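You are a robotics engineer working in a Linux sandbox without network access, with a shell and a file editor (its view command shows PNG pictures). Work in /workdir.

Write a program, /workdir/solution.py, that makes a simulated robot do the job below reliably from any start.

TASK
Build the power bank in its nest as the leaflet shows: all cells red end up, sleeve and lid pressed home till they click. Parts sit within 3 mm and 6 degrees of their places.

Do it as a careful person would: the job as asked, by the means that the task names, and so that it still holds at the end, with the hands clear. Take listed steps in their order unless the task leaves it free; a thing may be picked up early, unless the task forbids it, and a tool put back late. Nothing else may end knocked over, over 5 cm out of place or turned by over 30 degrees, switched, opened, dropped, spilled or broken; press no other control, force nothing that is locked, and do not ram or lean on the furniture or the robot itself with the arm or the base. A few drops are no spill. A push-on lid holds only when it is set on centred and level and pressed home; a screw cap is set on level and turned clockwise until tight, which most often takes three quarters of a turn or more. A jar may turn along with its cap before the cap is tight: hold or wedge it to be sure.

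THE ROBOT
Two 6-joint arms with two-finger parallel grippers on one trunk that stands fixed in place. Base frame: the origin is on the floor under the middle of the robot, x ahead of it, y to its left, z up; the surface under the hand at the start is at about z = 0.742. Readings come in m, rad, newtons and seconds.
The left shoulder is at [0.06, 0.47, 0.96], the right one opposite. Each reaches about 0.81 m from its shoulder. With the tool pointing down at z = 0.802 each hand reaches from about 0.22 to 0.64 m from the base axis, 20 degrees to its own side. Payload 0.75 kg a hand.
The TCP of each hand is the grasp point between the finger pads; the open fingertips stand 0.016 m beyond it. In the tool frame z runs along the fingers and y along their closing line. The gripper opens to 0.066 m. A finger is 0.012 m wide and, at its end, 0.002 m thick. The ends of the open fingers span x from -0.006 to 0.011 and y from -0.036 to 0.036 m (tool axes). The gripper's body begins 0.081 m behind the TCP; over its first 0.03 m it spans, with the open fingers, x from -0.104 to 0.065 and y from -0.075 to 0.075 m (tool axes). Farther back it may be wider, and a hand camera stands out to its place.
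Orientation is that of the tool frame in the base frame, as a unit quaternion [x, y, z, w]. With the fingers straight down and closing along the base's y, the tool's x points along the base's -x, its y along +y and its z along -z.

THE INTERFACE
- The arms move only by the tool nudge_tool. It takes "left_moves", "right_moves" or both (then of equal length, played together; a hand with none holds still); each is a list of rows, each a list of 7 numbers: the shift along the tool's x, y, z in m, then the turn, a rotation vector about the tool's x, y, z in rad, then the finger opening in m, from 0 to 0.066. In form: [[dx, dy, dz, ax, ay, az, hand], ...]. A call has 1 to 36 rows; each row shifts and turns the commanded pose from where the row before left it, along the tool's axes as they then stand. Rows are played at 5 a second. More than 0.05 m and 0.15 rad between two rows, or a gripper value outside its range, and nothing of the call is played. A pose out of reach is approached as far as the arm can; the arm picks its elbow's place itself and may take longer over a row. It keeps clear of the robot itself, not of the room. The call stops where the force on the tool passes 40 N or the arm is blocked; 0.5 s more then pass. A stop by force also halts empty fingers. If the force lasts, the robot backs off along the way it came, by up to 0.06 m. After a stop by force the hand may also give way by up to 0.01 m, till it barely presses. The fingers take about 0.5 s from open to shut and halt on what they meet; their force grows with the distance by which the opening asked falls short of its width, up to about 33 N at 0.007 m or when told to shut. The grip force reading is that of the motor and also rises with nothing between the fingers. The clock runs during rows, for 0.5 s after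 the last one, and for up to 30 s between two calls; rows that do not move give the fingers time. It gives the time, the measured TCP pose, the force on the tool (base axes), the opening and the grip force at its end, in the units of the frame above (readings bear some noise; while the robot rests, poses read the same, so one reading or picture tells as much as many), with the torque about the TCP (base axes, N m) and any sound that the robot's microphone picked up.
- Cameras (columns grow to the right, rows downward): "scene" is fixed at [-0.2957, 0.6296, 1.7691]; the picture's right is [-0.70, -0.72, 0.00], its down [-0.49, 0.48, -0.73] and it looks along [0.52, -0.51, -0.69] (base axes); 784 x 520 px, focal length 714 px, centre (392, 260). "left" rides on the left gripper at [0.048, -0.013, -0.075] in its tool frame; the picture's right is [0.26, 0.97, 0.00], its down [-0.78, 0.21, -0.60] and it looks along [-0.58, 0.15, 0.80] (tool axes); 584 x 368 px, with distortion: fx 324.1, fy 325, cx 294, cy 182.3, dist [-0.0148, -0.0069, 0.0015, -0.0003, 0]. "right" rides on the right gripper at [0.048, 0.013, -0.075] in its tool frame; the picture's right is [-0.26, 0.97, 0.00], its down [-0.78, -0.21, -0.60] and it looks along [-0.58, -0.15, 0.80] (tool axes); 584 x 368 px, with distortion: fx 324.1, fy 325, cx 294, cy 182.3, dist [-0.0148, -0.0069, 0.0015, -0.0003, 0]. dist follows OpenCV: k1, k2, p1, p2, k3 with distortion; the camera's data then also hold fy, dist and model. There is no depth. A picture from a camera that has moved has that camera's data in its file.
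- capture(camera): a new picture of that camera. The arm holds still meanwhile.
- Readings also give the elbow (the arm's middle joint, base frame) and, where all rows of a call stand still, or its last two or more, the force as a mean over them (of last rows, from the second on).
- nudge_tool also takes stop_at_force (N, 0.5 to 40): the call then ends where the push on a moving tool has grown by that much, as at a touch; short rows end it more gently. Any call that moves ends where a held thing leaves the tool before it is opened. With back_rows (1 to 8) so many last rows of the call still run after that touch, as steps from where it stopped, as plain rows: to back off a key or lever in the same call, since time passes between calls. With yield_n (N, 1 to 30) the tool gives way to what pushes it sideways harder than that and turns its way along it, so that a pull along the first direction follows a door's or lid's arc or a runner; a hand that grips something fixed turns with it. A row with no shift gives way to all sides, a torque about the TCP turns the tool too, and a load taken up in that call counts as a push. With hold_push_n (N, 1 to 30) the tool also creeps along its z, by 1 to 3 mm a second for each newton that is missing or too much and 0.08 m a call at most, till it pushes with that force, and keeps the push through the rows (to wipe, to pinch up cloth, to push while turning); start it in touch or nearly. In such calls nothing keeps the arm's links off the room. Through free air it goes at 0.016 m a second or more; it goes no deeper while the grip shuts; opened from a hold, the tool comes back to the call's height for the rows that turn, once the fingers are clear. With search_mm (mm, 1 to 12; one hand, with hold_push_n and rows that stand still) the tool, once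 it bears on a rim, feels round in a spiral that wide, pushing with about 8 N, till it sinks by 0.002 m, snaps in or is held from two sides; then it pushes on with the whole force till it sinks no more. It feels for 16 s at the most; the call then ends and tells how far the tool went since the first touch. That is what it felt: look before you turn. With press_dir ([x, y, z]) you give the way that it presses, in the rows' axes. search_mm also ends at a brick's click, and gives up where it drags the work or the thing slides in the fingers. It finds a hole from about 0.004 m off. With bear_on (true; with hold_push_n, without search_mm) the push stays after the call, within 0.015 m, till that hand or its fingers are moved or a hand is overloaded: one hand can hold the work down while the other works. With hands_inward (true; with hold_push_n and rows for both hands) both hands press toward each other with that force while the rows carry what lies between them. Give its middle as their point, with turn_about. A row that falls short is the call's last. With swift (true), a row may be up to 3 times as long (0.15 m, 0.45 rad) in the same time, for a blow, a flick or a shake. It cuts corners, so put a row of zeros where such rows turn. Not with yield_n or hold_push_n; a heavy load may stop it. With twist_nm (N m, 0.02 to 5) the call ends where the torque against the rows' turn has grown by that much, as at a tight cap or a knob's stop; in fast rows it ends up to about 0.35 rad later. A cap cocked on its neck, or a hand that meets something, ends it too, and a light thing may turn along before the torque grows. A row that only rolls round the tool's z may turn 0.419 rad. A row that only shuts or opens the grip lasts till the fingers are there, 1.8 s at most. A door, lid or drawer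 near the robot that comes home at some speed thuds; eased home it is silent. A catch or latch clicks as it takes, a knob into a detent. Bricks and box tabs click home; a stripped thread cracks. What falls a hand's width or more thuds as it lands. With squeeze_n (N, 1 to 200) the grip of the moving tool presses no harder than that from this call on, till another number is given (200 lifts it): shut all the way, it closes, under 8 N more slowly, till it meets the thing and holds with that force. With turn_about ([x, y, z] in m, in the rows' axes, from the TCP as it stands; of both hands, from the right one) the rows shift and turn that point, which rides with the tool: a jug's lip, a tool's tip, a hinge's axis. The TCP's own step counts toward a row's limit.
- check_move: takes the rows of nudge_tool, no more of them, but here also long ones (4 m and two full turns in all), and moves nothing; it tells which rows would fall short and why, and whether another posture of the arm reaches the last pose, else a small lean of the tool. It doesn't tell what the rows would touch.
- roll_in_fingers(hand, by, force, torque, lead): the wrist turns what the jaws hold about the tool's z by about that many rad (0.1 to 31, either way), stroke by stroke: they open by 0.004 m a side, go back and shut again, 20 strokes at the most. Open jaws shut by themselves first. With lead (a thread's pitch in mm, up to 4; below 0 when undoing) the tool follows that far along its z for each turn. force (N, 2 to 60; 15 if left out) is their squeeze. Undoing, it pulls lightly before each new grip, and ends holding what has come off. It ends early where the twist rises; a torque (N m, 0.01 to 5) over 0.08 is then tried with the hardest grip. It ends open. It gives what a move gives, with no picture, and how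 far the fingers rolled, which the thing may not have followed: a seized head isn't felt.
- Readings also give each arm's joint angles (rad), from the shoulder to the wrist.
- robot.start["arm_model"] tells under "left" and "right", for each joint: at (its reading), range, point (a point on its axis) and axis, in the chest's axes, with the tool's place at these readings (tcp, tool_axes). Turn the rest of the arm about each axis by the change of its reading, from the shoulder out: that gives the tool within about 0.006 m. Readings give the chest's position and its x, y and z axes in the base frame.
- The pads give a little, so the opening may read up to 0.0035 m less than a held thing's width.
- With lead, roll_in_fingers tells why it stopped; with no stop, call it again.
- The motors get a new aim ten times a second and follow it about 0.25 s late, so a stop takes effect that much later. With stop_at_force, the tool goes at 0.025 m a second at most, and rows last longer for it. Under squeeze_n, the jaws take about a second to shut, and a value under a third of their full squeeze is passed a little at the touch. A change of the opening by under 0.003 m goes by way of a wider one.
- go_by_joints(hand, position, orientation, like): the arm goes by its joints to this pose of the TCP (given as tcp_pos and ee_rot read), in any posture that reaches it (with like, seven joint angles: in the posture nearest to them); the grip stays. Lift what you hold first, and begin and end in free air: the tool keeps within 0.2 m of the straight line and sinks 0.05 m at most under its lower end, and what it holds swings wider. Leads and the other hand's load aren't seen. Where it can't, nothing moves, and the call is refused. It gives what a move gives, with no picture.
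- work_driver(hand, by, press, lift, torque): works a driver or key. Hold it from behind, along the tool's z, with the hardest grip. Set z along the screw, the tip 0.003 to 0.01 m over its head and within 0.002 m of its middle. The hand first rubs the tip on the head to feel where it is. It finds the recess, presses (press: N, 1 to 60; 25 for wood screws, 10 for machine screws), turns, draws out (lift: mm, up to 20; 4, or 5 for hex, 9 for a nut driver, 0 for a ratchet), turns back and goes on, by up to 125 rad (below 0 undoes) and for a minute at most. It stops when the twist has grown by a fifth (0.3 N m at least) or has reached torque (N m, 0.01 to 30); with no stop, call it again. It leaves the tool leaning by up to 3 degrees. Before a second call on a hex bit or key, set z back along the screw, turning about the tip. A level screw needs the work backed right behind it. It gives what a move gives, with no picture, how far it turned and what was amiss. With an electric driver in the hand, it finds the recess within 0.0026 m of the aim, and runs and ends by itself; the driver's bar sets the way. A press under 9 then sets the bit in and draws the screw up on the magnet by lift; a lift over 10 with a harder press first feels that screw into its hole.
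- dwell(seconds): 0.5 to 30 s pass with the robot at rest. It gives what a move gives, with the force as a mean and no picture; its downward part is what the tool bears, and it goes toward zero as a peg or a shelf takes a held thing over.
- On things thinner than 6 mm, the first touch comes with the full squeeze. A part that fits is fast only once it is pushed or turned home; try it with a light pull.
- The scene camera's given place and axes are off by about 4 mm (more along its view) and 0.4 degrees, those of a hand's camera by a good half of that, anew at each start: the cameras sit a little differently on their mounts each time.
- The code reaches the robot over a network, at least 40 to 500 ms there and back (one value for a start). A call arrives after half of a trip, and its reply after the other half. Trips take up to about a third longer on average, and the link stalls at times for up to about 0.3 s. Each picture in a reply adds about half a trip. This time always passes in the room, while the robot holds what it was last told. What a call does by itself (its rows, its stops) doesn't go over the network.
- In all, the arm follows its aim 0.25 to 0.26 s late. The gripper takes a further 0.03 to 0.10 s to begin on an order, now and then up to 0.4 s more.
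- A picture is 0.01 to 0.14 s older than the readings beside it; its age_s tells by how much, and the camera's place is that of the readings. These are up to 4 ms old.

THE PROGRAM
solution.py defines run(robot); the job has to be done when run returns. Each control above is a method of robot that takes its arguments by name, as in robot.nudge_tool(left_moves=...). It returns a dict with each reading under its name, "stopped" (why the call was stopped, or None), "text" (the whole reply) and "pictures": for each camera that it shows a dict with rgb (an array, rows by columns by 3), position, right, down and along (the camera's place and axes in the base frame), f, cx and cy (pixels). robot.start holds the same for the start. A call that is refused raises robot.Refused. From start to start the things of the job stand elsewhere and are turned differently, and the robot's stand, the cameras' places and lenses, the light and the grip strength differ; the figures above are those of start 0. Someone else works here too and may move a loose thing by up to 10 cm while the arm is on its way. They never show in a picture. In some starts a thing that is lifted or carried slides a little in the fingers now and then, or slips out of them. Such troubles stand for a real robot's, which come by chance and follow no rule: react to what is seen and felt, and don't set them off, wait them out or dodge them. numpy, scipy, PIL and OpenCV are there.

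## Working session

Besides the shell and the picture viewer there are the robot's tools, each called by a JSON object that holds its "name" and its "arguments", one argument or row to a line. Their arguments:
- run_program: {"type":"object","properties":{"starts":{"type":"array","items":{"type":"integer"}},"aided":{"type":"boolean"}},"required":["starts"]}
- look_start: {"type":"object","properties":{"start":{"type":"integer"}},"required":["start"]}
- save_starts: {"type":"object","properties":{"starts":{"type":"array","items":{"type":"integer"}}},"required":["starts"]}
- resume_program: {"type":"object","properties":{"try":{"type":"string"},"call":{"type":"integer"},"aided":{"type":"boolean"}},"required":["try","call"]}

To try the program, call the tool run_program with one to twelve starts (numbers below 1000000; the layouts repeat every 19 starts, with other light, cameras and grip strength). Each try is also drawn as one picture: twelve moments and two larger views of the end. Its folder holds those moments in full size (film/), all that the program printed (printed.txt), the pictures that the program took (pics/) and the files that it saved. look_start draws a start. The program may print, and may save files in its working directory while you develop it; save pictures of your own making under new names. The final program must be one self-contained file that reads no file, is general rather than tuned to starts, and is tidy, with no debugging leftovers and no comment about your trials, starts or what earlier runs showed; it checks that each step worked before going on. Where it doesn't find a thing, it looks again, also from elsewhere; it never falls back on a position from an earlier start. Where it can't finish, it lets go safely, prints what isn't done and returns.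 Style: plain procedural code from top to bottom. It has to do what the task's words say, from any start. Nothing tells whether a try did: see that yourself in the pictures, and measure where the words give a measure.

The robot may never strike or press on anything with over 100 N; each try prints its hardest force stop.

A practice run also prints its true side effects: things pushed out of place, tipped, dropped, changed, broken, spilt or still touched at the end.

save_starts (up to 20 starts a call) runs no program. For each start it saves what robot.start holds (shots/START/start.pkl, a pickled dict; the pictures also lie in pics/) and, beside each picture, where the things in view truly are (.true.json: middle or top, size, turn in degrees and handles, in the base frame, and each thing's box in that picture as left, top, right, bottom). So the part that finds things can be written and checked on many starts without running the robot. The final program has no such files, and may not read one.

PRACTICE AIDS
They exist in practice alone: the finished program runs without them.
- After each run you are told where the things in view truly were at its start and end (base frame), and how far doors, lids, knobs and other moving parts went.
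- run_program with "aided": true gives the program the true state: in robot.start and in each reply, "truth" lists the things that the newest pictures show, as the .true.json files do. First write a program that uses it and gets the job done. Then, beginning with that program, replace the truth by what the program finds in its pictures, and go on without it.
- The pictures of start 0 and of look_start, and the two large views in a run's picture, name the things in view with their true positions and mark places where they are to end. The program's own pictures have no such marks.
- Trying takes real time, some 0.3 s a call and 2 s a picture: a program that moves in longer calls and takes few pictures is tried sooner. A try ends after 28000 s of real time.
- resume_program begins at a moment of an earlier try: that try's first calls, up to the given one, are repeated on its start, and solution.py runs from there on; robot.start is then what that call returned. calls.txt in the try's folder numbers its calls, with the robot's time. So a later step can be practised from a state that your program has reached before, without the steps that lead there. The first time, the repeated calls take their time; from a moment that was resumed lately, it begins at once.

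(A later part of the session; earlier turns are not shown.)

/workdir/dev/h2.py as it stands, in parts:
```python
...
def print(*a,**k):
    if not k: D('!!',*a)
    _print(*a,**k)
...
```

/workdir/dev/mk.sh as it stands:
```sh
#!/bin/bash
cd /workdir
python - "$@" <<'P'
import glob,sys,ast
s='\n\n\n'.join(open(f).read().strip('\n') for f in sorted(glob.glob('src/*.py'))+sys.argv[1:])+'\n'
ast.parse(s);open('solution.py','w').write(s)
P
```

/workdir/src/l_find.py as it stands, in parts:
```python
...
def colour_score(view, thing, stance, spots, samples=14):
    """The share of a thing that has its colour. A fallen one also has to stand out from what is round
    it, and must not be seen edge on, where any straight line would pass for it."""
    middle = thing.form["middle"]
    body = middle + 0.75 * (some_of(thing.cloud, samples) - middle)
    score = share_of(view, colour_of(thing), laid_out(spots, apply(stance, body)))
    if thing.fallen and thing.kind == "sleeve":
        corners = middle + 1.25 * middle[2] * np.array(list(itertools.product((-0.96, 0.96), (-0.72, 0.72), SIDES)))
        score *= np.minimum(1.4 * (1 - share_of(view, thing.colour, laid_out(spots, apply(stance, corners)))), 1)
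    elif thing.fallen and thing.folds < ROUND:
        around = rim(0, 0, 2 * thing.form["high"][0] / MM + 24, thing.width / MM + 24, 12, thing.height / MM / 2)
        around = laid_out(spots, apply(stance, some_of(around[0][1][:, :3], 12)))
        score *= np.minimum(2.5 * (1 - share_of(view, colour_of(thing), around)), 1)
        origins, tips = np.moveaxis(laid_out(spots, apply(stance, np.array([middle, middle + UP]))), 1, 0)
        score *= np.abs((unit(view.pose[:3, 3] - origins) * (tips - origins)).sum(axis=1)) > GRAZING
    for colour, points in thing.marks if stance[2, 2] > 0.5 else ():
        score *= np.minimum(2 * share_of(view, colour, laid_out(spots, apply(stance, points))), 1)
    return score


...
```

```bash
cd /workdir; python - <<'E'
def sub(f,a,b):
    s=open(f).read(); assert s.count(a)==1,(f,a,s.count(a)); open(f,'w').write(s.replace(a,b))
sub('src/l_find.py','''    """The share of a thing that has its colour. A fallen one also has to stand out from what is round
    it, and must not be seen edge on, where any straight line would pass for it."""''','''    """The share of a thing that has its colour. A fallen one also has to stand out from what is round
    it; if it is flat, it must not be seen edge on, where any straight line would pass for it."""''')
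E
dev/mk.sh; awk 'length>120{print FILENAME": "FNR": "length}' solution.py; grep -n "DEBUG\|print(" solution.py; python -m pyflakes solution.py 2>&1 | head; python -c "import solution"; diff bak/final_2.py solution.py | grep -c '^[<>]'; grep -v "^\[[0-9]*\]       " runs/093_start171/dbg.txt | grep -n "lid\b\|load\|SWUNG\|Setback" | cut -c1-170 | sed -n 14,60p; for r in 089 088 087 086 085; do ls -d runs/${r}_* 2>/dev/null | wc -l; stat -c '%y %n' runs/${r}_*/printed.txt | cut -c12-19,36-; done
```

```text
2617:                print(f"Setback: {trouble}.")
2665:            print(f"Setback: {trouble}.")
2723:    print(f"Not done: {', '.join(left)}." if left else "The power bank is built; sleeve and lid have clicked.")
python3.13: No module named pyflakes
167
61:[837] == lid at 235.3 62.8 748.3 yaw -74 tilt 0 right final True t 1483
62:[840]   look24r: stand? 0.98/0.1/0.1 lid 0.91/0.8/1.2
63:[843]   look25r: lid 0.85/1.0/0.1
65:[854]   SWUNG 19.1 -0.0 -7.8 1.7 20.0 -2.6
66:[854]     load 0.86/1.0 True
68:[854]   way lid held seat  right cost 6.5 final True tilt 65 camup False tip 8.9 0.7 12.9 lift 2 to 395.7 -2.6 831.7 t 0.3
70:[857]     load 0.87/0.9 True
72:[860]     load 0.87/0.9 True
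73:[865]     load 0.86/0.9 True
74:[865]   look29r: lid 0.86/0.9/0.0 sleeve 0.66/0.4/0.1
76:[890]     load 0.88/0.9 True
77:[894]     load 0.86/0.9 True
78:[894]   look31r: lid 0.86/0.9/0.0 sleeve 0.68/0.4/0.1
80:[913]     load 0.87/0.9 True
81:[918]     load 0.86/0.9 True
82:[918]   look33r: lid 0.86/0.9/0.1 sleeve 0.69/0.4/0.1
84:[943]     load 0.87/0.9 True
85:[947]     load 0.87/0.9 True
86:[947]   look35r: lid 0.87/0.9/0.0 sleeve 0.62/0.4/0.1
88:[963]     load 0.87/0.9 True
89:[970]     load 0.87/0.9 True
90:[970]   look37r: lid 0.87/0.9/0.1 sleeve 0.67/0.4/0.0
92:[986]     load 0.87/0.9 True
93:[992]     load 0.87/0.9 True
94:[992]   look39r: lid 0.87/0.9/0.0 sleeve 0.67/0.5/0.0
95:[1008] !! Setback: the lid does not go into its place.
96:[1008]   way lid held aside  None t 0.3
97:[1008] == lid at 392.3 -5.7 870.5 yaw -90 tilt 2 right final False t 1700
99:[1011]     load 0.85/0.9 True
101:[1014]     load 0.87/0.9 True
103:[1023]   LOSE lid at 236.2 63.1 748.9 yaw -74 tilt 1
106:[1029]   FOUND lid at 231.8 81.7 748.9 yaw -75 tilt 0
107:[1031]   face 231.8 81.7 748.9 lid left
108:[1032]   look43l: lid 0.87/1.0/0.2
109:[1032]   way lid  seat  right cost 25.6 final True tilt 32 camup False tip 16.0 0.4 8.1 lift 2 to 395.6 -3.1 832.0 t 4.0
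110:[1032]   way lid  seat free right cost 25.6 final True tilt 32 camup False tip 16.0 0.4 8.1 lift 2 to 395.6 -3.1 832.0 t 3.7
111:[1032] == lid at 231.8 81.5 748.7 yaw -75 tilt 1 right final True t 1746
112:[1036]   look44r: lid 0.98/0.6/1.9
113:[1039]   look45r: lid 0.85/1.0/0.2
115:[1049]     load 0.31/1.0 False
117:[1050]     load 0.30/1.0 False
119:[1050]   way lid held seat  right cost 3.2 final True tilt 32 camup False tip 15.9 0.0 7.0 lift 2 to 395.6 -3.1 832.0 t 0.3
121:[1053]     load 0.30/1.0 False
123:[1054]     load 0.30/1.0 False
124:[1054] !! Setback: the lid does not show in the fingers.
125:[1054]   way lid held seat  right cost 3.2 final True tilt 32 camup False tip 15.9 0.0 7.0 lift 2 to 395.3 -3.1 832.0 t 0.3
126:[1054] == lid at 396.2 -6.8 888.7 yaw -90 tilt 1 right final True t 1792
6
16:30:49 runs/089_start171/printed.txt
16:33:29 runs/089_start172/printed.txt
16:17:34 runs/089_start173/printed.txt
16:17:54 runs/089_start174/printed.txt
16:14:25 runs/089_start175/printed.txt
16:13:14 runs/089_start176/printed.txt
6
15:56:35 runs/088_start168/printed.txt
15:57:30 runs/088_start169/printed.txt
15:56:05 runs/088_start170/printed.txt
15:57:53 runs/088_start181/printed.txt
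15:56:54 runs/088_start182/printed.txt
15:56:07 runs/088_start183/printed.txt
1
15:37:43 runs/087_start162/printed.txt
1
15:37:14 runs/086_start162/printed.txt
1
15:36:24 runs/085_start162/printed.txt
```

```bash
cd /workdir; cp solution.py bak/final_3.py; rm -rf bak/src_f3; cp -r src bak/src_f3; md5sum solution.py; tail -8 solution.py
```

```text
b79df9bfe0d5f40089b7e6b86b3e482d  solution.py

def run(robot):
    job = begin(robot)
    survey(job)
    search(job)
    left = build(job)
    finish(job)
    print(f"Not done: {', '.join(left)}." if left else "The power bank is built; sleeve and lid have clicked.")
```

{"name": "run_program", "arguments": {
  "starts": [177,178,179,180,184,185,186,187,188,189,190,191]
}}

```text
start 177: the program ran to its end; ended at 952 s after 705 calls; force stops 0; side effects: none; picture: runs/094_start177/film.png
truly, at the start (base frame, m): bottom cap middle [0.381, 0.144, 0.749], turned -37.0 degrees; green contact board middle [0.464, -0.216, 0.756], turned -87.0 degrees; cell cage middle [0.37, 0.306, 0.782], turned 65.0 degrees; cell middle [0.297, 0.27, 0.774], turned -86.0 degrees; cell middle [0.633, 0.286, 0.772], turned 39.0 degrees; cell middle [0.465, 0.265, 0.779], turned -10.0 degrees; cell middle [0.465, 0.225, 0.779], turned 30.0 degrees; cell middle [0.465, 0.185, 0.779], turned 70.0 degrees; cell middle [0.325, 0.064, 0.774], turned -103.0 degrees; blue contact board middle [0.47, -0.316, 0.759], turned -87.0 degrees; red control board middle [0.476, -0.416, 0.76], turned -87.0 degrees; power button middle [0.357, -0.003, 0.748], turned 52.0 degrees; sleeve middle [0.321, -0.328, 0.781], turned -161.0 degrees; port lid middle [0.333, -0.127, 0.749], turned 110.0 degrees; board rest middle [0.47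, -0.316, 0.748], turned -87.0 degrees; cell stand middle [0.465, 0.245, 0.753], turned -90.0 degrees
truly, at the end (base frame, m): bottom cap middle [0.45, 0.0, 0.755], turned 90.0 degrees; red control board middle [0.451, 0.001, 0.836], turned -90.0 degrees; power button middle [0.439, 0.0, 0.84], turned 40.0 degrees; sleeve middle [0.45, 0.0, 0.795], turned 90.0 degrees; port lid middle [0.45, 0.0, 0.837], turned -90.0 degrees; charger middle [0.293, -0.675, 0.753], turned -90.0 degrees; board rest middle [0.47, -0.316, 0.748], turned -87.0 degrees; boxed phone middle [0.17, -0.675, 0.75], turned -88.0 degrees; cable box middle [0.39, -0.675, 0.749], turned -92.0 degrees; cell stand middle [0.463, 0.246, 0.753], turned -91.0 degrees
The power bank is built; sleeve and lid have clicked.

start 178: the program ran to its end; ended at 1115 s after 819 calls; force stops 0; side effects: none; picture: runs/094_start178/film.png
truly, at the start (base frame, m): bottom cap middle [0.319, -0.029, 0.749], turned 151.0 degrees; green contact board middle [0.465, -0.17, 0.756], turned -90.0 degrees; cell cage middle [0.395, 0.305, 0.782], turned 103.0 degrees; cell middle [0.449, 0.414, 0.774], turned 38.0 degrees; cell middle [0.553, 0.339, 0.749], turned 87.0 degrees; cell middle [0.358, 0.229, 0.774], turned -162.0 degrees; cell middle [0.468, 0.201, 0.779], turned 32.0 degrees; cell middle [0.355, 0.106, 0.774], turned 59.0 degrees; cell middle [0.398, 0.079, 0.774], turned -38.0 degrees; blue contact board middle [0.465, -0.27, 0.759], turned -90.0 degrees; red control board middle [0.465, -0.37, 0.76], turned -90.0 degrees; power button middle [0.374, -0.232, 0.748], turned 152.0 degrees; sleeve middle [0.341, -0.374, 0.781], turned -165.0 degrees; port lid middle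 [0.361, -0.16, 0.749], turned 107.0 degrees; board rest middle [0.465, -0.27, 0.748], turned -90.0 degrees; cell stand middle [0.467, 0.221, 0.753], turned -88.0 degrees
truly, at the end (base frame, m): bottom cap middle [0.451, 0.001, 0.755], turned 90.0 degrees; red control board middle [0.45, 0.0, 0.836], turned -90.0 degrees; power button middle [0.438, 0.0, 0.84], turned -73.0 degrees; sleeve middle [0.451, 0.001, 0.795], turned 90.0 degrees; port lid middle [0.451, 0.001, 0.837], turned -90.0 degrees; charger middle [0.293, -0.675, 0.753], turned -90.0 degrees; boxed phone middle [0.17, -0.675, 0.75], turned -88.0 degrees; cable box middle [0.39, -0.675, 0.749], turned -92.0 degrees; board rest middle [0.465, -0.27, 0.748], turned -90.0 degrees; cell stand middle [0.466, 0.221, 0.753], turned -88.0 degrees
Setback: the right arm did not get there (stopped in row 7 (right hand): the held thing left the tool; the commanded pose is now the measured one).
The power bank is built; sleeve and lid have clicked.

start 179: the program ran to its end; ended at 1344 s after 793 calls; force stops 0; side effects: wb cell5 on the floor; picture: runs/094_start179/film.png
truly, at the start (base frame, m): bottom cap middle [0.367, 0.374, 0.749], turned -179.0 degrees; green contact board middle [0.444, -0.153, 0.756], turned -94.0 degrees; cell middle [0.608, 0.377, 0.772], turned -46.0 degrees; cell middle [0.345, 0.312, 0.774], turned 64.0 degrees; cell middle [0.397, 0.29, 0.774], turned -68.0 degrees; cell middle [0.461, 0.21, 0.779], turned 31.0 degrees; cell middle [0.498, 0.077, 0.774], turned -96.0 degrees; cell middle [0.306, 0.038, 0.774], turned 36.0 degrees; blue contact board middle [0.438, -0.253, 0.759], turned -94.0 degrees; red control board middle [0.432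, -0.352, 0.76], turned -94.0 degrees; sleeve middle [0.334, -0.148, 0.781], turned 58.0 degrees; port lid middle [0.369, 0.027, 0.749], turned 84.0 degrees; cell stand middle [0.46, 0.23, 0.753], turned -89.0 degrees; board rest middle [0.438, -0.253, 0.748], turned -94.0 degrees; leaflet middle [0.627, -0.005, 0.873], turned -90.0 degrees
truly, at the end (base frame, m): bottom cap middle [0.45, 0.0, 0.755], turned -90.0 degrees; cell cage middle [0.451, 0.0, 0.798], turned -90.0 degrees; cell middle [0.462, -0.022, 0.791], turned -30.0 degrees; cell middle [0.44, 0.021, 0.791], turned -169.0 degrees; cell middle [0.439, -0.022, 0.791], turned -144.0 degrees; cell middle [0.44, 0.0, 0.791], turned 124.0 degrees; cell middle [0.462, 0.021, 0.791], turned -12.0 degrees; blue contact board middle [0.438, -0.253, 0.759], turned -94.0 degrees; red control board middle [0.432, -0.352, 0.76], turned -94.0 degrees; power button middle [0.515, -0.301, 0.748], turned 126.0 degrees; sleeve middle [0.334, -0.148, 0.781], turned 58.0 degrees; port lid middle [0.37, 0.027, 0.749], turned 84.0 degrees; charger middle [0.293, -0.675, 0.753], turned -90.0 degrees; boxed phone middle [0.17, -0.675, 0.75], turned -88.0 degrees; cable box middle [0.39, -0.675, 0.749], turned -92.0 degrees; board rest middle [0.438, -0.253, 0.748], turned -94.0 degrees
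Setback: the cell is no longer in the fingers.
Setback: the left arm did not get there (stopped in row 6 (left hand): the held thing left the tool; the commanded pose is now the measured one).
Setback: the cell is not where it was.
Setback: the cell is not where it was.
Setback: no way is found to take the cell to its place.
Setback: no way is found to take the cell to its place.
Setback: no way is found to take the cell to its place.
Setback: no way is found to take the cell to its place.
Setback: no way is found to take the cell to its place.
Setback: no way is found to take the cell to its place.
Not done: cell, blue, red, button, sleeve, lid.

start 180: the program ran to its end; ended at 1279 s after 820 calls; force stops 0; side effects: none; picture: runs/094_start180/film.png
truly, at the start (base frame, m): bottom cap middle [0.378, -0.061, 0.749], turned -129.0 degrees; green contact board middle [0.498, -0.159, 0.756], turned -91.0 degrees; cell cage middle [0.372, 0.233, 0.782], turned 145.0 degrees; cell middle [0.58, 0.351, 0.772], turned -129.0 degrees; cell middle [0.415, 0.375, 0.774], turned 138.0 degrees; cell middle [0.502, 0.258, 0.779], turned -3.0 degrees; cell middle [0.506, 0.218, 0.779], turned 37.0 degrees; cell middle [0.345, 0.125, 0.774], turned 86.0 degrees; cell middle [0.437, 0.157, 0.774], turned 18.0 degrees; blue contact board middle [0.496, -0.259, 0.759], turned -91.0 degrees; red control board middle [0.495, -0.359, 0.76], turned -91.0 degrees; power button middle [0.363, -0.297, 0.748], turned -25.0 degrees; sleeve middle [0.42, -0.448, 0.781], turned -2.0 degrees; port lid middle [0.372, -0.204, 0.749], turned -122.0 degrees; board rest middle [0.496, -0.259, 0.748], turned -91.0 degrees; cell stand middle [0.504, 0.238, 0.753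], turned -83.0 degrees
truly, at the end (base frame, m): bottom cap middle [0.5, 0.0, 0.755], turned -90.0 degrees; red control board middle [0.501, 0.0, 0.836], turned -90.0 degrees; power button middle [0.49, 0.0, 0.84], turned -139.0 degrees; sleeve middle [0.5, 0.0, 0.795], turned -90.0 degrees; port lid middle [0.5, 0.0, 0.837], turned -90.0 degrees; boxed phone middle [0.22, -0.675, 0.75], turned -88.0 degrees; charger middle [0.343, -0.675, 0.753], turned -90.0 degrees; cable box middle [0.44, -0.675, 0.749], turned -92.0 degrees; board rest middle [0.496, -0.259, 0.748], turned -91.0 degrees; cell stand middle [0.503, 0.239, 0.753], turned -83.0 degrees
Setback: the place is out of reach.
The power bank is built; sleeve and lid have clicked.

start 184: the program ran to its end; ended at 1420 s after 1005 calls; force stops 0; side effects: none; picture: runs/094_start184/film.png
truly, at the start (base frame, m): bottom cap middle [0.432, -0.032, 0.749], turned -178.0 degrees; green contact board middle [0.564, -0.253, 0.756], turned -93.0 degrees; cell cage middle [0.439, 0.199, 0.782], turned -103.0 degrees; cell middle [0.654, 0.352, 0.749], turned -89.0 degrees; cell middle [0.601, 0.189, 0.774], turned 24.0 degrees; cell middle [0.457, 0.131, 0.774], turned -51.0 degrees; cell middle [0.547, 0.166, 0.779], turned 30.0 degrees; cell middle [0.595, -0.029, 0.751], turned -90.0 degrees; cell middle [0.412, -0.128, 0.774], turned 163.0 degrees; blue contact board middle [0.559, -0.353, 0.759], turned -93.0 degrees; red control board middle [0.555, -0.453, 0.76], turned -93.0 degrees; power button middle [0.487, -0.203, 0.748], turned -65.0 degrees; sleeve middle [0.442, -0.428, 0.781], turned 81.0 degrees; port lid middle [0.439, -0.284, 0.749], turned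 -115.0 degrees; board rest middle [0.559, -0.353, 0.748], turned -93.0 degrees; cell stand middle [0.547, 0.186, 0.753], turned -90.0 degrees
truly, at the end (base frame, m): bottom cap middle [0.55, -0.1, 0.755], turned -90.0 degrees; cell cage middle [0.55, -0.1, 0.797], turned -90.0 degrees; cell middle [0.561, -0.122, 0.791], turned -138.0 degrees; cell middle [0.561, -0.099, 0.791], turned 46.0 degrees; cell middle [0.539, -0.077, 0.791], turned -123.0 degrees; cell middle [0.538, -0.1, 0.791], turned -11.0 degrees; cell middle [0.539, -0.122, 0.791], turned 146.0 degrees; cell middle [0.561, -0.078, 0.791], turned -120.0 degrees; blue contact board middle [0.549, -0.1, 0.827], turned 90.0 degrees; red control board middle [0.55, -0.099, 0.836], turned -90.0 degrees; power button middle [0.538, -0.099, 0.84], turned -114.0 degrees; sleeve middle [0.55, -0.1, 0.795], turned -90.0 degrees; port lid middle [0.55, -0.1, 0.837], turned -90.0 degrees; divider middle [0.336, 0.755, 0.787], turned 0.0 degrees; divider middle [0.368, 0.755, 0.787], turned 0.0 degrees; board rest middle [0.559, -0.353, 0.748], turned -93.0 degrees
The power bank is built; sleeve and lid have clicked.

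start 185: the program ran to its end; ended at 1989 s after 1249 calls; force stops 3, the hardest at 46 N; side effects: none; picture: runs/094_start185/film.png
truly, at the start (base frame, m): bottom cap middle [0.35, 0.066, 0.749], turned 158.0 degrees; green contact board middle [0.464, -0.172, 0.756], turned -91.0 degrees; cell cage middle [0.316, 0.276, 0.782], turned -110.0 degrees; cell middle [0.338, 0.376, 0.774], turned -140.0 degrees; cell middle [0.465, 0.305, 0.779], turned -50.0 degrees; cell middle [0.33, 0.205, 0.774], turned 128.0 degrees; cell middle [0.56, 0.248, 0.749], turned 87.0 degrees; cell middle [0.328, 0.153, 0.774], turned -123.0 degrees; cell middle [0.412, 0.063, 0.756], turned -12.0 degrees; blue contact board middle [0.463, -0.272, 0.759], turned -91.0 degrees; red control board middle [0.461, -0.372, 0.76], turned -91.0 degrees; power button middle [0.357, -0.181, 0.748], turned 125.0 degrees; sleeve middle [0.323, -0.094, 0.781], turned -55.0 degrees; port lid middle [0.35, -0.362, 0.749], turned 4.0 degrees; cell stand middle [0.465, 0.245, 0.753], turned -90.0 degrees; board rest middle [0.463, -0.272, 0.748], turned -91.0 degrees
truly, at the end (base frame, m): red control board middle [0.45, 0.001, 0.836], turned -90.0 degrees; power button middle [0.438, 0.001, 0.84], turned 43.0 degrees; sleeve middle [0.45, 0.0, 0.795], turned -89.0 degrees; port lid middle [0.45, 0.0, 0.838], turned -89.0 degrees; charger middle [0.293, -0.675, 0.753], turned -90.0 degrees; cable box middle [0.39, -0.675, 0.749], turned -92.0 degrees; cell stand middle [0.464, 0.245, 0.753], turned -89.0 degrees
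Setback: the left arm did not get there (stopped in row 9 (left hand): the held thing left the tool; the commanded pose is now the measured one).
Setback: the left arm did not get there (stopped in row 7 (left hand): the held thing left the tool; the commanded pose is now the measured one).
Setback: the left arm did not get there (stopped in row 7 (left hand): the held thing left the tool; the commanded pose is now the measured one).
Setback: the cell is no longer in the fingers.
Setback: the blue is not in the fingers.
Setback: the blue is no longer in the fingers.
Setback: the blue is not where it was.
Setback: the left arm did not get there (stopped in row 1 (left hand): the force on the tool passed its limit at 40 N (the readings are from after the stop); the commanded pose is now the measured one).
Setback: the left arm did not get there (stopped in row 1 (left hand): the force on the tool passed its limit at 46 N (the readings are from after the stop); the commanded pose is now the measured one).
Setback: the left arm did not get there (stopped in row 1 (left hand): the force on the tool passed its limit at 44 N (the readings are from after the stop); the commanded pose is now the measured one).
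Setback: the red is not where it was.
Setback: the right arm did not get there (it stands off its aim).
Setback: the fingers do not get round the red.
Setback: the right arm did not get there (stopped in row 1 (right hand): the held thing left the tool; the commanded pose is now the measured one).
The power bank is built; sleeve and lid have clicked.

start 186: the program ran to its end; ended at 1274 s after 836 calls; force stops 0; side effects: none; picture: runs/094_start186/film.png
truly, at the start (base frame, m): bottom cap middle [0.389, 0.363, 0.749], turned -12.0 degrees; green contact board middle [0.515, -0.22, 0.756], turned -90.0 degrees; cell cage middle [0.365, 0.05, 0.782], turned 159.0 degrees; cell middle [0.381, 0.248, 0.774], turned 92.0 degrees; cell middle [0.359, 0.189, 0.774], turned 72.0 degrees; cell middle [0.506, 0.234, 0.779], turned -4.0 degrees; cell middle [0.545, 0.193, 0.774], turned -171.0 degrees; cell middle [0.342, 0.111, 0.774], turned -84.0 degrees; cell middle [0.499, -0.034, 0.781], turned -36.0 degrees; blue contact board middle [0.515, -0.32, 0.759], turned -90.0 degrees; red control board middle [0.515, -0.42, 0.76], turned -90.0 degrees; power button middle [0.39, -0.17, 0.748], turned -171.0 degrees; sleeve middle [0.357, -0.057, 0.781], turned -77.0 degrees; port lid middle [0.391, -0.242, 0.749], turned -57.0 degrees; cell stand middle [0.508, 0.214, 0.753], turned -84.0 degrees; leaflet middle [0.669, -0.035, 0.873], turned -89.0 degrees
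truly, at the end (base frame, m): bottom cap middle [0.5, -0.05, 0.755], turned 90.0 degrees; cell cage middle [0.5, -0.05, 0.797], turned 90.0 degrees; cell middle [0.489, -0.05, 0.791], turned 102.0 degrees; cell middle [0.488, -0.073, 0.791], turned -37.0 degrees; blue contact board middle [0.499, -0.051, 0.827], turned -90.0 degrees; red control board middle [0.499, -0.051, 0.836], turned -90.0 degrees; power button middle [0.487, -0.052, 0.84], turned 108.0 degrees; sleeve middle [0.5, -0.05, 0.795], turned -90.0 degrees; port lid middle [0.5, -0.05, 0.837], turned -90.0 degrees; board rest middle [0.515, -0.32, 0.748], turned -90.0 degrees; charger middle [0.343, -0.725, 0.753], turned -90.0 degrees; boxed phone middle [0.22, -0.725, 0.75], turned -88.0 degrees; cable box middle [0.44, -0.725, 0.749], turned -92.0 degrees; cell stand middle [0.508, 0.214, 0.753], turned -84.0 degrees; divider middle [0.286, 0.805, 0.787], turned 0.0 degrees; divider middle [0.318, 0.805, 0.787], turned 0.0 degrees
Setback: the green does not sit in its place.
The power bank is built; sleeve and lid have clicked.

start 187: the program ran to its end; ended at 1008 s after 791 calls; force stops 0; side effects: none; picture: runs/094_start187/film.png
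truly, at the start (base frame, m): bottom cap middle [0.313, 0.334, 0.749], turned -179.0 degrees; green contact board middle [0.423, -0.166, 0.756], turned -90.0 degrees; cell cage middle [0.318, 0.142, 0.782], turned 156.0 degrees; cell middle [0.657, 0.276, 0.772], turned -95.0 degrees; cell middle [0.395, 0.291, 0.774], turned -51.0 degrees; cell middle [0.476, 0.249, 0.779], turned -13.0 degrees; cell middle [0.297, 0.229, 0.774], turned -150.0 degrees; cell middle [0.41, 0.139, 0.774], turned -74.0 degrees; cell middle [0.293, -0.122, 0.774], turned 68.0 degrees; blue contact board middle [0.423, -0.266, 0.759], turned -90.0 degrees; red control board middle [0.423, -0.366, 0.76], turned -90.0 degrees; power button middle [0.289, 0.058, 0.748], turned 102.0 degrees; sleeve middle [0.318, -0.326, 0.781], turned -169.0 degrees; port lid middle [0.337, -0.012, 0.749], turned 88.0 degrees; cell stand middle [0.475, 0.229, 0.753], turned -93.0 degrees; board rest middle [0.423, -0.266, 0.748], turned -90.0 degrees
truly, at the end (base frame, m): bottom cap middle [0.45, 0.0, 0.755], turned -90.0 degrees; cell cage middle [0.451, 0.0, 0.797], turned -90.0 degrees; blue contact board middle [0.45, 0.001, 0.827], turned 91.0 degrees; red control board middle [0.451, 0.001, 0.836], turned -90.0 degrees; power button middle [0.439, 0.001, 0.84], turned -150.0 degrees; sleeve middle [0.45, 0.0, 0.795], turned 90.0 degrees; port lid middle [0.45, 0.0, 0.837], turned -89.0 degrees; charger middle [0.293, -0.675, 0.753], turned -90.0 degrees; board rest middle [0.423, -0.266, 0.748], turned -90.0 degrees; cable box middle [0.39, -0.675, 0.749], turned -92.0 degrees; boxed phone middle [0.17, -0.675, 0.75], turned -88.0 degrees; cell stand middle [0.475, 0.23, 0.753], turned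 -93.0 degrees
Setback: the green does not sit in its place.
The power bank is built; sleeve and lid have clicked.

start 188: the program ran to its end; ended at 1084 s after 810 calls; force stops 0; side effects: none; picture: runs/094_start188/film.png
truly, at the start (base frame, m): bottom cap middle [0.406, -0.012, 0.749], turned 7.0 degrees; green contact board middle [0.511, -0.27, 0.756], turned -91.0 degrees; cell cage middle [0.378, 0.202, 0.782], turned -176.0 degrees; cell middle [0.556, 0.299, 0.774], turned 158.0 degrees; cell middle [0.639, 0.243, 0.772], turned 75.0 degrees; cell middle [0.645, 0.166, 0.772], turned -147.0 degrees; cell middle [0.422, 0.055, 0.774], turned -107.0 degrees; cell middle [0.501, 0.101, 0.779], turned 70.0 degrees; cell middle [0.414, -0.128, 0.751], turned -91.0 degrees; blue contact board middle [0.509, -0.37, 0.759], turned -91.0 degrees; red control board middle [0.507, -0.47, 0.76], turned -91.0 degrees; power button middle [0.339, -0.163, 0.748], turned -132.0 degrees; sleeve middle [0.399, -0.547, 0.781], turned -122.0 degrees; port lid middle [0.384, -0.229, 0.749], turned 96.0 degrees; cell stand middle [0.501, 0.161, 0.753], turned -90.0 degrees; board rest middle [0.509, -0.37, 0.748], turned -91.0 degrees
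truly, at the end (base frame, m): bottom cap middle [0.5, -0.1, 0.755], turned 90.0 degrees; green contact board middle [0.5, -0.099, 0.757], turned -90.0 degrees; cell cage middle [0.5, -0.1, 0.797], turned -90.0 degrees; cell middle [0.511, -0.122, 0.791], turned -171.0 degrees; cell middle [0.511, -0.099, 0.791], turned 56.0 degrees; cell middle [0.49, -0.099, 0.791], turned -99.0 degrees; cell middle [0.511, -0.078, 0.791], turned -111.0 degrees; cell middle [0.489, -0.077, 0.791], turned 12.0 degrees; cell middle [0.489, -0.121, 0.791], turned -125.0 degrees; blue contact board middle [0.5, -0.1, 0.827], turned -90.0 degrees; red control board middle [0.5, -0.1, 0.836], turned -89.0 degrees; power button middle [0.488, -0.101, 0.84], turned -30.0 degrees; sleeve middle [0.5, -0.1, 0.795], turned 90.0 degrees; port lid middle [0.5, -0.1, 0.837], turned -90.0 degrees; board rest middle [0.509, -0.37, 0.748], turned -91.0 degrees; divider middle [0.35, 0.755, 0.787], turned 0.0 degrees
Setback: the green does not sit in its place.
The power bank is built; sleeve and lid have clicked.

start 189: the program ran to its end; ended at 1419 s after 899 calls; force stops 0; side effects: none; picture: runs/094_start189/film.png
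truly, at the start (base frame, m): bottom cap middle [0.416, -0.129, 0.749], turned 170.0 degrees; green contact board middle [0.565, -0.17, 0.756], turned -90.0 degrees; cell cage middle [0.461, 0.342, 0.782], turned -3.0 degrees; cell middle [0.681, 0.366, 0.772], turned -4.0 degrees; cell middle [0.638, 0.289, 0.772], turned -69.0 degrees; cell middle [0.434, 0.166, 0.774], turned -125.0 degrees; cell middle [0.501, 0.182, 0.774], turned -52.0 degrees; cell middle [0.559, 0.209, 0.779], turned 71.0 degrees; cell middle [0.406, 0.106, 0.774], turned 179.0 degrees; blue contact board middle [0.565, -0.27, 0.759], turned -90.0 degrees; red control board middle [0.565, -0.37, 0.76], turned -90.0 degrees; power button middle [0.468, 0.069, 0.748], turned -109.0 degrees; sleeve middle [0.46, -0.379, 0.781], turned -62.0 degrees; port lid middle [0.434, -0.245, 0.749], turned 17.0 degrees; divider middle [0.336, 0.855, 0.787], turned 0.0 degrees; divider middle [0.368, 0.855, 0.787], turned 0.0 degrees
truly, at the end (base frame, m): bottom cap middle [0.55, 0.0, 0.755], turned -90.0 degrees; red control board middle [0.551, 0.001, 0.836], turned -90.0 degrees; power button middle [0.539, 0.001, 0.84], turned -147.0 degrees; sleeve middle [0.55, 0.0, 0.795], turned 90.0 degrees; port lid middle [0.55, 0.0, 0.837], turned -90.0 degrees; boxed phone middle [0.27, -0.675, 0.75], turned -88.0 degrees; charger middle [0.393, -0.675, 0.753], turned -90.0 degrees; cable box middle [0.49, -0.675, 0.749], turned -92.0 degrees; cell stand middle [0.556, 0.27, 0.753], turned -89.0 degrees; board rest middle [0.565, -0.27, 0.748], turned -90.0 degrees
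Setback: the green does not sit in its place.
Setback: the cage does not sit in its place.
The power bank is built; sleeve and lid have clicked.

start 190: the program ran to its end; ended at 1337 s after 927 calls; force stops 0; side effects: none; picture: runs/094_start190/film.png
truly, at the start (base frame, m): bottom cap middle [0.288, -0.068, 0.749], turned 90.0 degrees; green contact board middle [0.411, -0.188, 0.756], turned -93.0 degrees; cell cage middle [0.322, 0.296, 0.782], turned 54.0 degrees; cell middle [0.484, 0.282, 0.772], turned -49.0 degrees; cell middle [0.415, 0.305, 0.779], turned -50.0 degrees; cell middle [0.415, 0.265, 0.779], turned -10.0 degrees; cell middle [0.415, 0.225, 0.779], turned 30.0 degrees; cell middle [0.299, 0.186, 0.774], turned -163.0 degrees; cell middle [0.315, 0.066, 0.774], turned 27.0 degrees; blue contact board middle [0.405, -0.288, 0.759], turned -93.0 degrees; red control board middle [0.399, -0.387, 0.76], turned -93.0 degrees; power button middle [0.339, 0.019, 0.748], turned 69.0 degrees; sleeve middle [0.297, -0.441, 0.781], turned -167.0 degrees; port lid middle [0.239, 0.064, 0.749], turned -74.0 degrees; leaflet middle [0.57, -0.006, 0.873], turned -91.0 degrees; cell stand middle [0.415, 0.245, 0.753], turned -90.0 degrees
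truly, at the end (base frame, m): bottom cap middle [0.4, 0.001, 0.755], turned -90.0 degrees; cell cage middle [0.4, 0.001, 0.797], turned -89.0 degrees; cell middle [0.411, 0.023, 0.791], turned 80.0 degrees; cell middle [0.389, 0.001, 0.791], turned -177.0 degrees; cell middle [0.389, 0.022, 0.791], turned 18.0 degrees; cell middle [0.39, -0.022, 0.791], turned -27.0 degrees; blue contact board middle [0.4, 0.0, 0.827], turned 91.0 degrees; red control board middle [0.399, 0.001, 0.836], turned -89.0 degrees; power button middle [0.387, 0.001, 0.84], turned 3.0 degrees; sleeve middle [0.4, 0.001, 0.795], turned 90.0 degrees; port lid middle [0.4, 0.001, 0.837], turned -90.0 degrees; board rest middle [0.405, -0.288, 0.748], turned -93.0 degrees; charger middle [0.243, -0.675, 0.753], turned -90.0 degrees; cable box middle [0.34, -0.675, 0.749], turned -92.0 degrees; cell stand middle [0.415, 0.245, 0.753], turned -90.0 degrees
Setback: the green does not sit in its place.
Setback: the green does not sit in its place.
Setback: the green does not sit in its place.
Setback: the green is not in the fingers.
Setback: the sleeve is not where it was.
The power bank is built; sleeve and lid have clicked.

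start 191: the program ran to its end; ended at 1482 s after 948 calls; force stops 0; side effects: none; picture: runs/094_start191/film.png
truly, at the start (base frame, m): bottom cap middle [0.261, 0.011, 0.749], turned 180.0 degrees; green contact board middle [0.414, -0.25, 0.756], turned -92.0 degrees; cell cage middle [0.312, 0.334, 0.782], turned -61.0 degrees; cell middle [0.264, 0.267, 0.774], turned -21.0 degrees; cell middle [0.484, 0.142, 0.772], turned 141.0 degrees; cell middle [0.323, 0.164, 0.774], turned -68.0 degrees; cell middle [0.34, 0.118, 0.774], turned 87.0 degrees; cell middle [0.275, 0.073, 0.774], turned 78.0 degrees; cell middle [0.272, -0.057, 0.774], turned -4.0 degrees; blue contact board middle [0.411, -0.35, 0.759], turned -92.0 degrees; red control board middle [0.408, -0.45, 0.76], turned -92.0 degrees; sleeve middle [0.301, -0.356, 0.781], turned -163.0 degrees; port lid middle [0.278, -0.115, 0.749], turned 175.0 degrees; leaflet middle [0.572, -0.155, 0.873], turned -90.0 degrees; board rest middle [0.411, -0.35, 0.748], turned -92.0 degrees; cell stand middle [0.415, 0.145, 0.753], turned -90.0 degrees
truly, at the end (base frame, m): bottom cap middle [0.401, -0.099, 0.755], turned 90.0 degrees; red control board middle [0.401, -0.099, 0.836], turned -90.0 degrees; power button middle [0.39, -0.099, 0.84], turned 86.0 degrees; sleeve middle [0.401, -0.099, 0.795], turned 90.0 degrees; port lid middle [0.401, -0.099, 0.837], turned -90.0 degrees; board rest middle [0.411, -0.35, 0.748], turned -92.0 degrees; divider middle [0.282, 0.755, 0.787], turned 0.0 degrees; divider middle [0.25, 0.755, 0.787], turned 0.0 degrees; divider middle [0.312, 0.755, 0.787], turned 0.0 degrees; divider middle [0.218, 0.755, 0.787], turned 0.0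 degrees; divider middle [0.346, 0.755, 0.787], turned 0.0 degrees; divider middle [0.186, 0.755, 0.787], turned 0.0 degrees; divider stand middle [0.265, 0.755, 0.753], turned -90.0 degrees; cell stand middle [0.415, 0.145, 0.753], turned -90.0 degrees; cable box middle [0.34, -0.775, 0.749], turned -92.0 degrees
Setback: the right arm did not get there (stopped in row 7 (right hand): the held thing left the tool; the commanded pose is now the measured one).
Setback: the cap is not where it was.
Setback: the green does not sit in its place.
The power bank is built; sleeve and lid have clicked.
```

```bash
cd /workdir; python - <<'E'
import cv2,glob,numpy as np
ims=[]
for s in [177,178,179,180,184,185,186,187,188,189,190,191]:
    im=cv2.imread(f'runs/094_start{s}/film.png')
    if s==177: print(im.shape, sorted(glob.glob(f'runs/094_start{s}/film/*')))
E
ls runs/094_start185; grep -n -i -v "nudge_tool$\|capture$\|go_by_joints$" runs/094_start185/calls.txt | head
```

```text
(1000, 1280, 3) ['runs/094_start177/film/00_0s.png', 'runs/094_start177/film/01_49s.png', 'runs/094_start177/film/02_69s.png', 'runs/094_start177/film/03_116s.png', 'runs/094_start177/film/04_174s.png', 'runs/094_start177/film/05_243s.png', 'runs/094_start177/film/06_301s.png', 'runs/094_start177/film/07_430s.png', 'runs/094_start177/film/08_589s.png', 'runs/094_start177/film/09_773s.png', 'runs/094_start177/film/10_857s.png', 'runs/094_start177/film/11_952s.png']
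calls.txt
film
film.png
pics
printed.txt
solution.py
```

View /workdir/runs/094_start185/film.png

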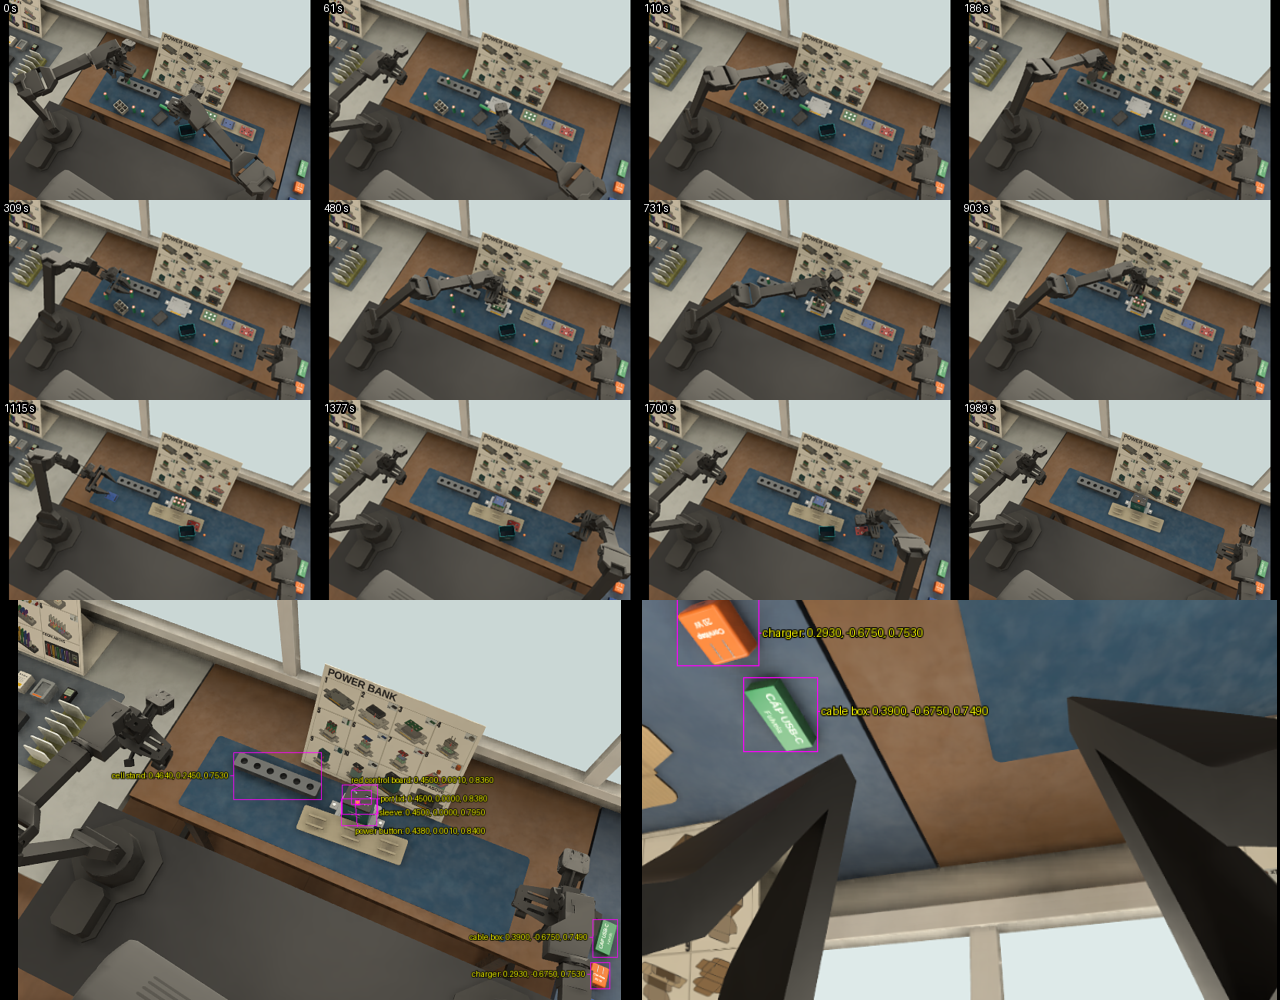

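View /workdir/runs/094_start179/film.png

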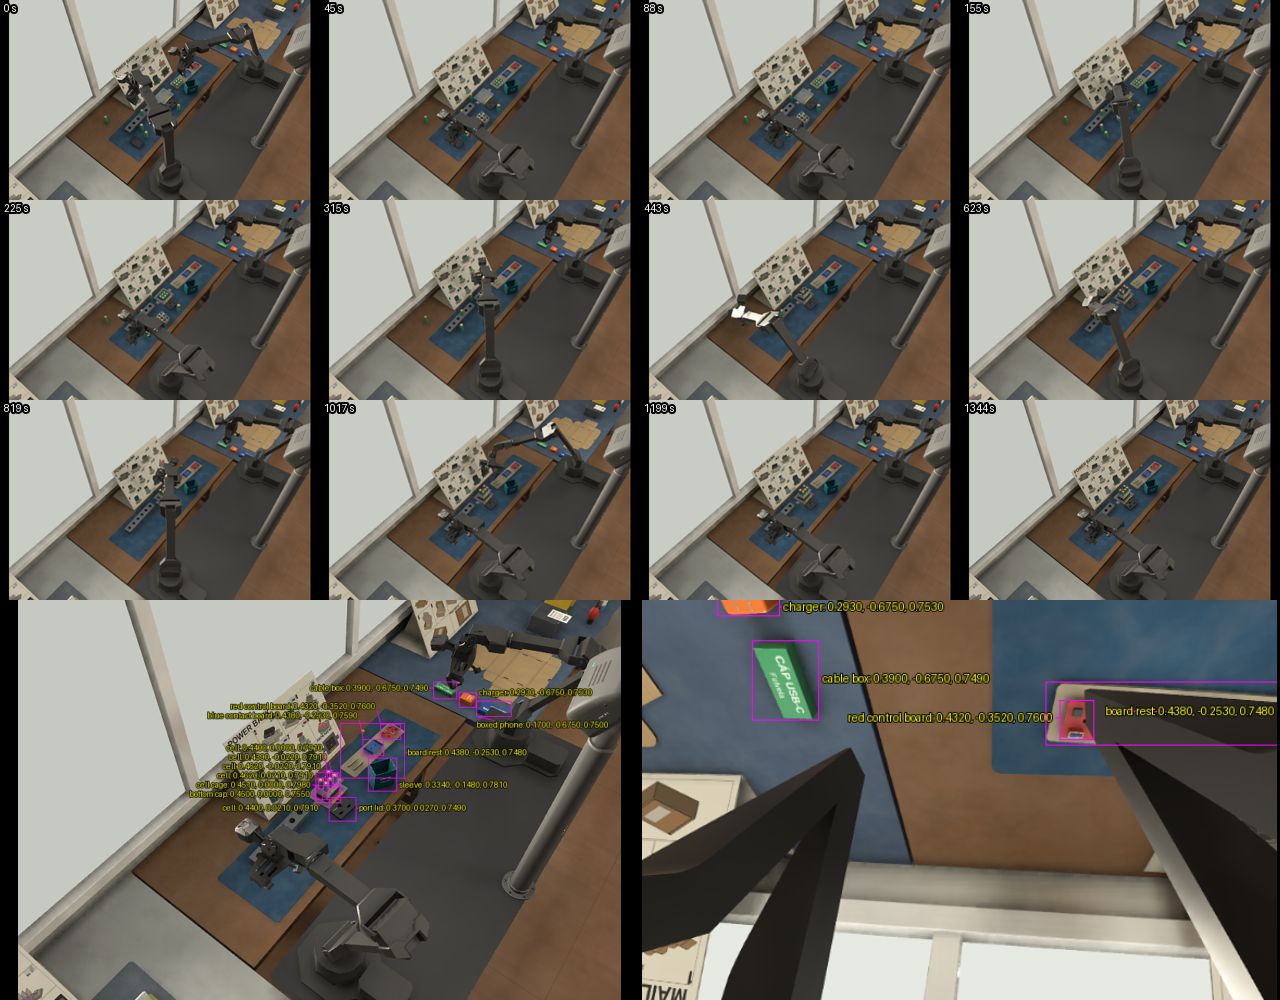

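```bash
cd /workdir; cat dev/mp.py; awk '$2>900 && $2<1130' runs/094_start185/calls.txt | grep -n capture | sed -n '1p;$p'; ls runs/094_start185/pics/*.png | wc -l; ls runs/094_start185/pics/*.png | sed 's/.*\///' | sort -n | awk -F_ '$1>640 && $1<960' | tr '\n' ' '
```

```text
import sys,glob,cv2,numpy as np,os
run,lo,hi,cols,px,out=sys.argv[1],int(sys.argv[2]),int(sys.argv[3]),int(sys.argv[4]),int(sys.argv[5]),sys.argv[6]
step=int(sys.argv[7]) if len(sys.argv)>7 else 1
fs=sorted((f for f in glob.glob(f'/workdir/runs/{run}/pics/*.png') if lo<=int(os.path.basename(f).split('_')[0])<=hi),key=lambda f:int(os.path.basename(f).split('_')[0]))[::step]
ims=[]
for f in fs:
    im=cv2.imread(f);im=cv2.resize(im,(px,int(px*368/584)),interpolation=cv2.INTER_AREA)
    cv2.putText(im,os.path.basename(f)[:-4],(3,14),0,.5,(0,255,255));ims.append(im)
while len(ims)%cols: ims.append(np.zeros_like(ims[0]))
cv2.imwrite(out,np.vstack([np.hstack(ims[i:i+cols]) for i in range(0,len(ims),cols)]))
print(len(fs))
3:593 904.0 s capture
141:731 1129.4 s capture
231
641_left.png 645_left.png 648_left.png 655_left.png 670_left.png 674_right.png 677_right.png 689_right.png 692_right.png 695_right.png 698_right.png 708_right.png 712_right.png 715_right.png 727_right.png 735_right.png 738_right.png 742_left.png 746_left.png 749_left.png 752_left.png 755_left.png 765_left.png 768_left.png 771_left.png 784_left.png 787_left.png 791_right.png 795_left.png 798_left.png 801_left.png 804_left.png 808_left.png 811_left.png 814_left.png 826_left.png 829_left.png 832_left.png 835_left.png 863_left.png 866_left.png 869_left.png 872_left.png 887_left.png 891_right.png 896_left.png 899_left.png 914_left.png 917_left.png 920_left.png 925_left.png 941_left.png 946_right.png 949_right.png 952_right.png 955_right.png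 958_right.png 
```

```bash
cd /workdir; python dev/mp.py 094_start185 740 900 5 320 v/m.png 2>/dev/null || python dev/mp.py runs/094_start185 740 900 5 320 v/m.png
```

```text
30
```

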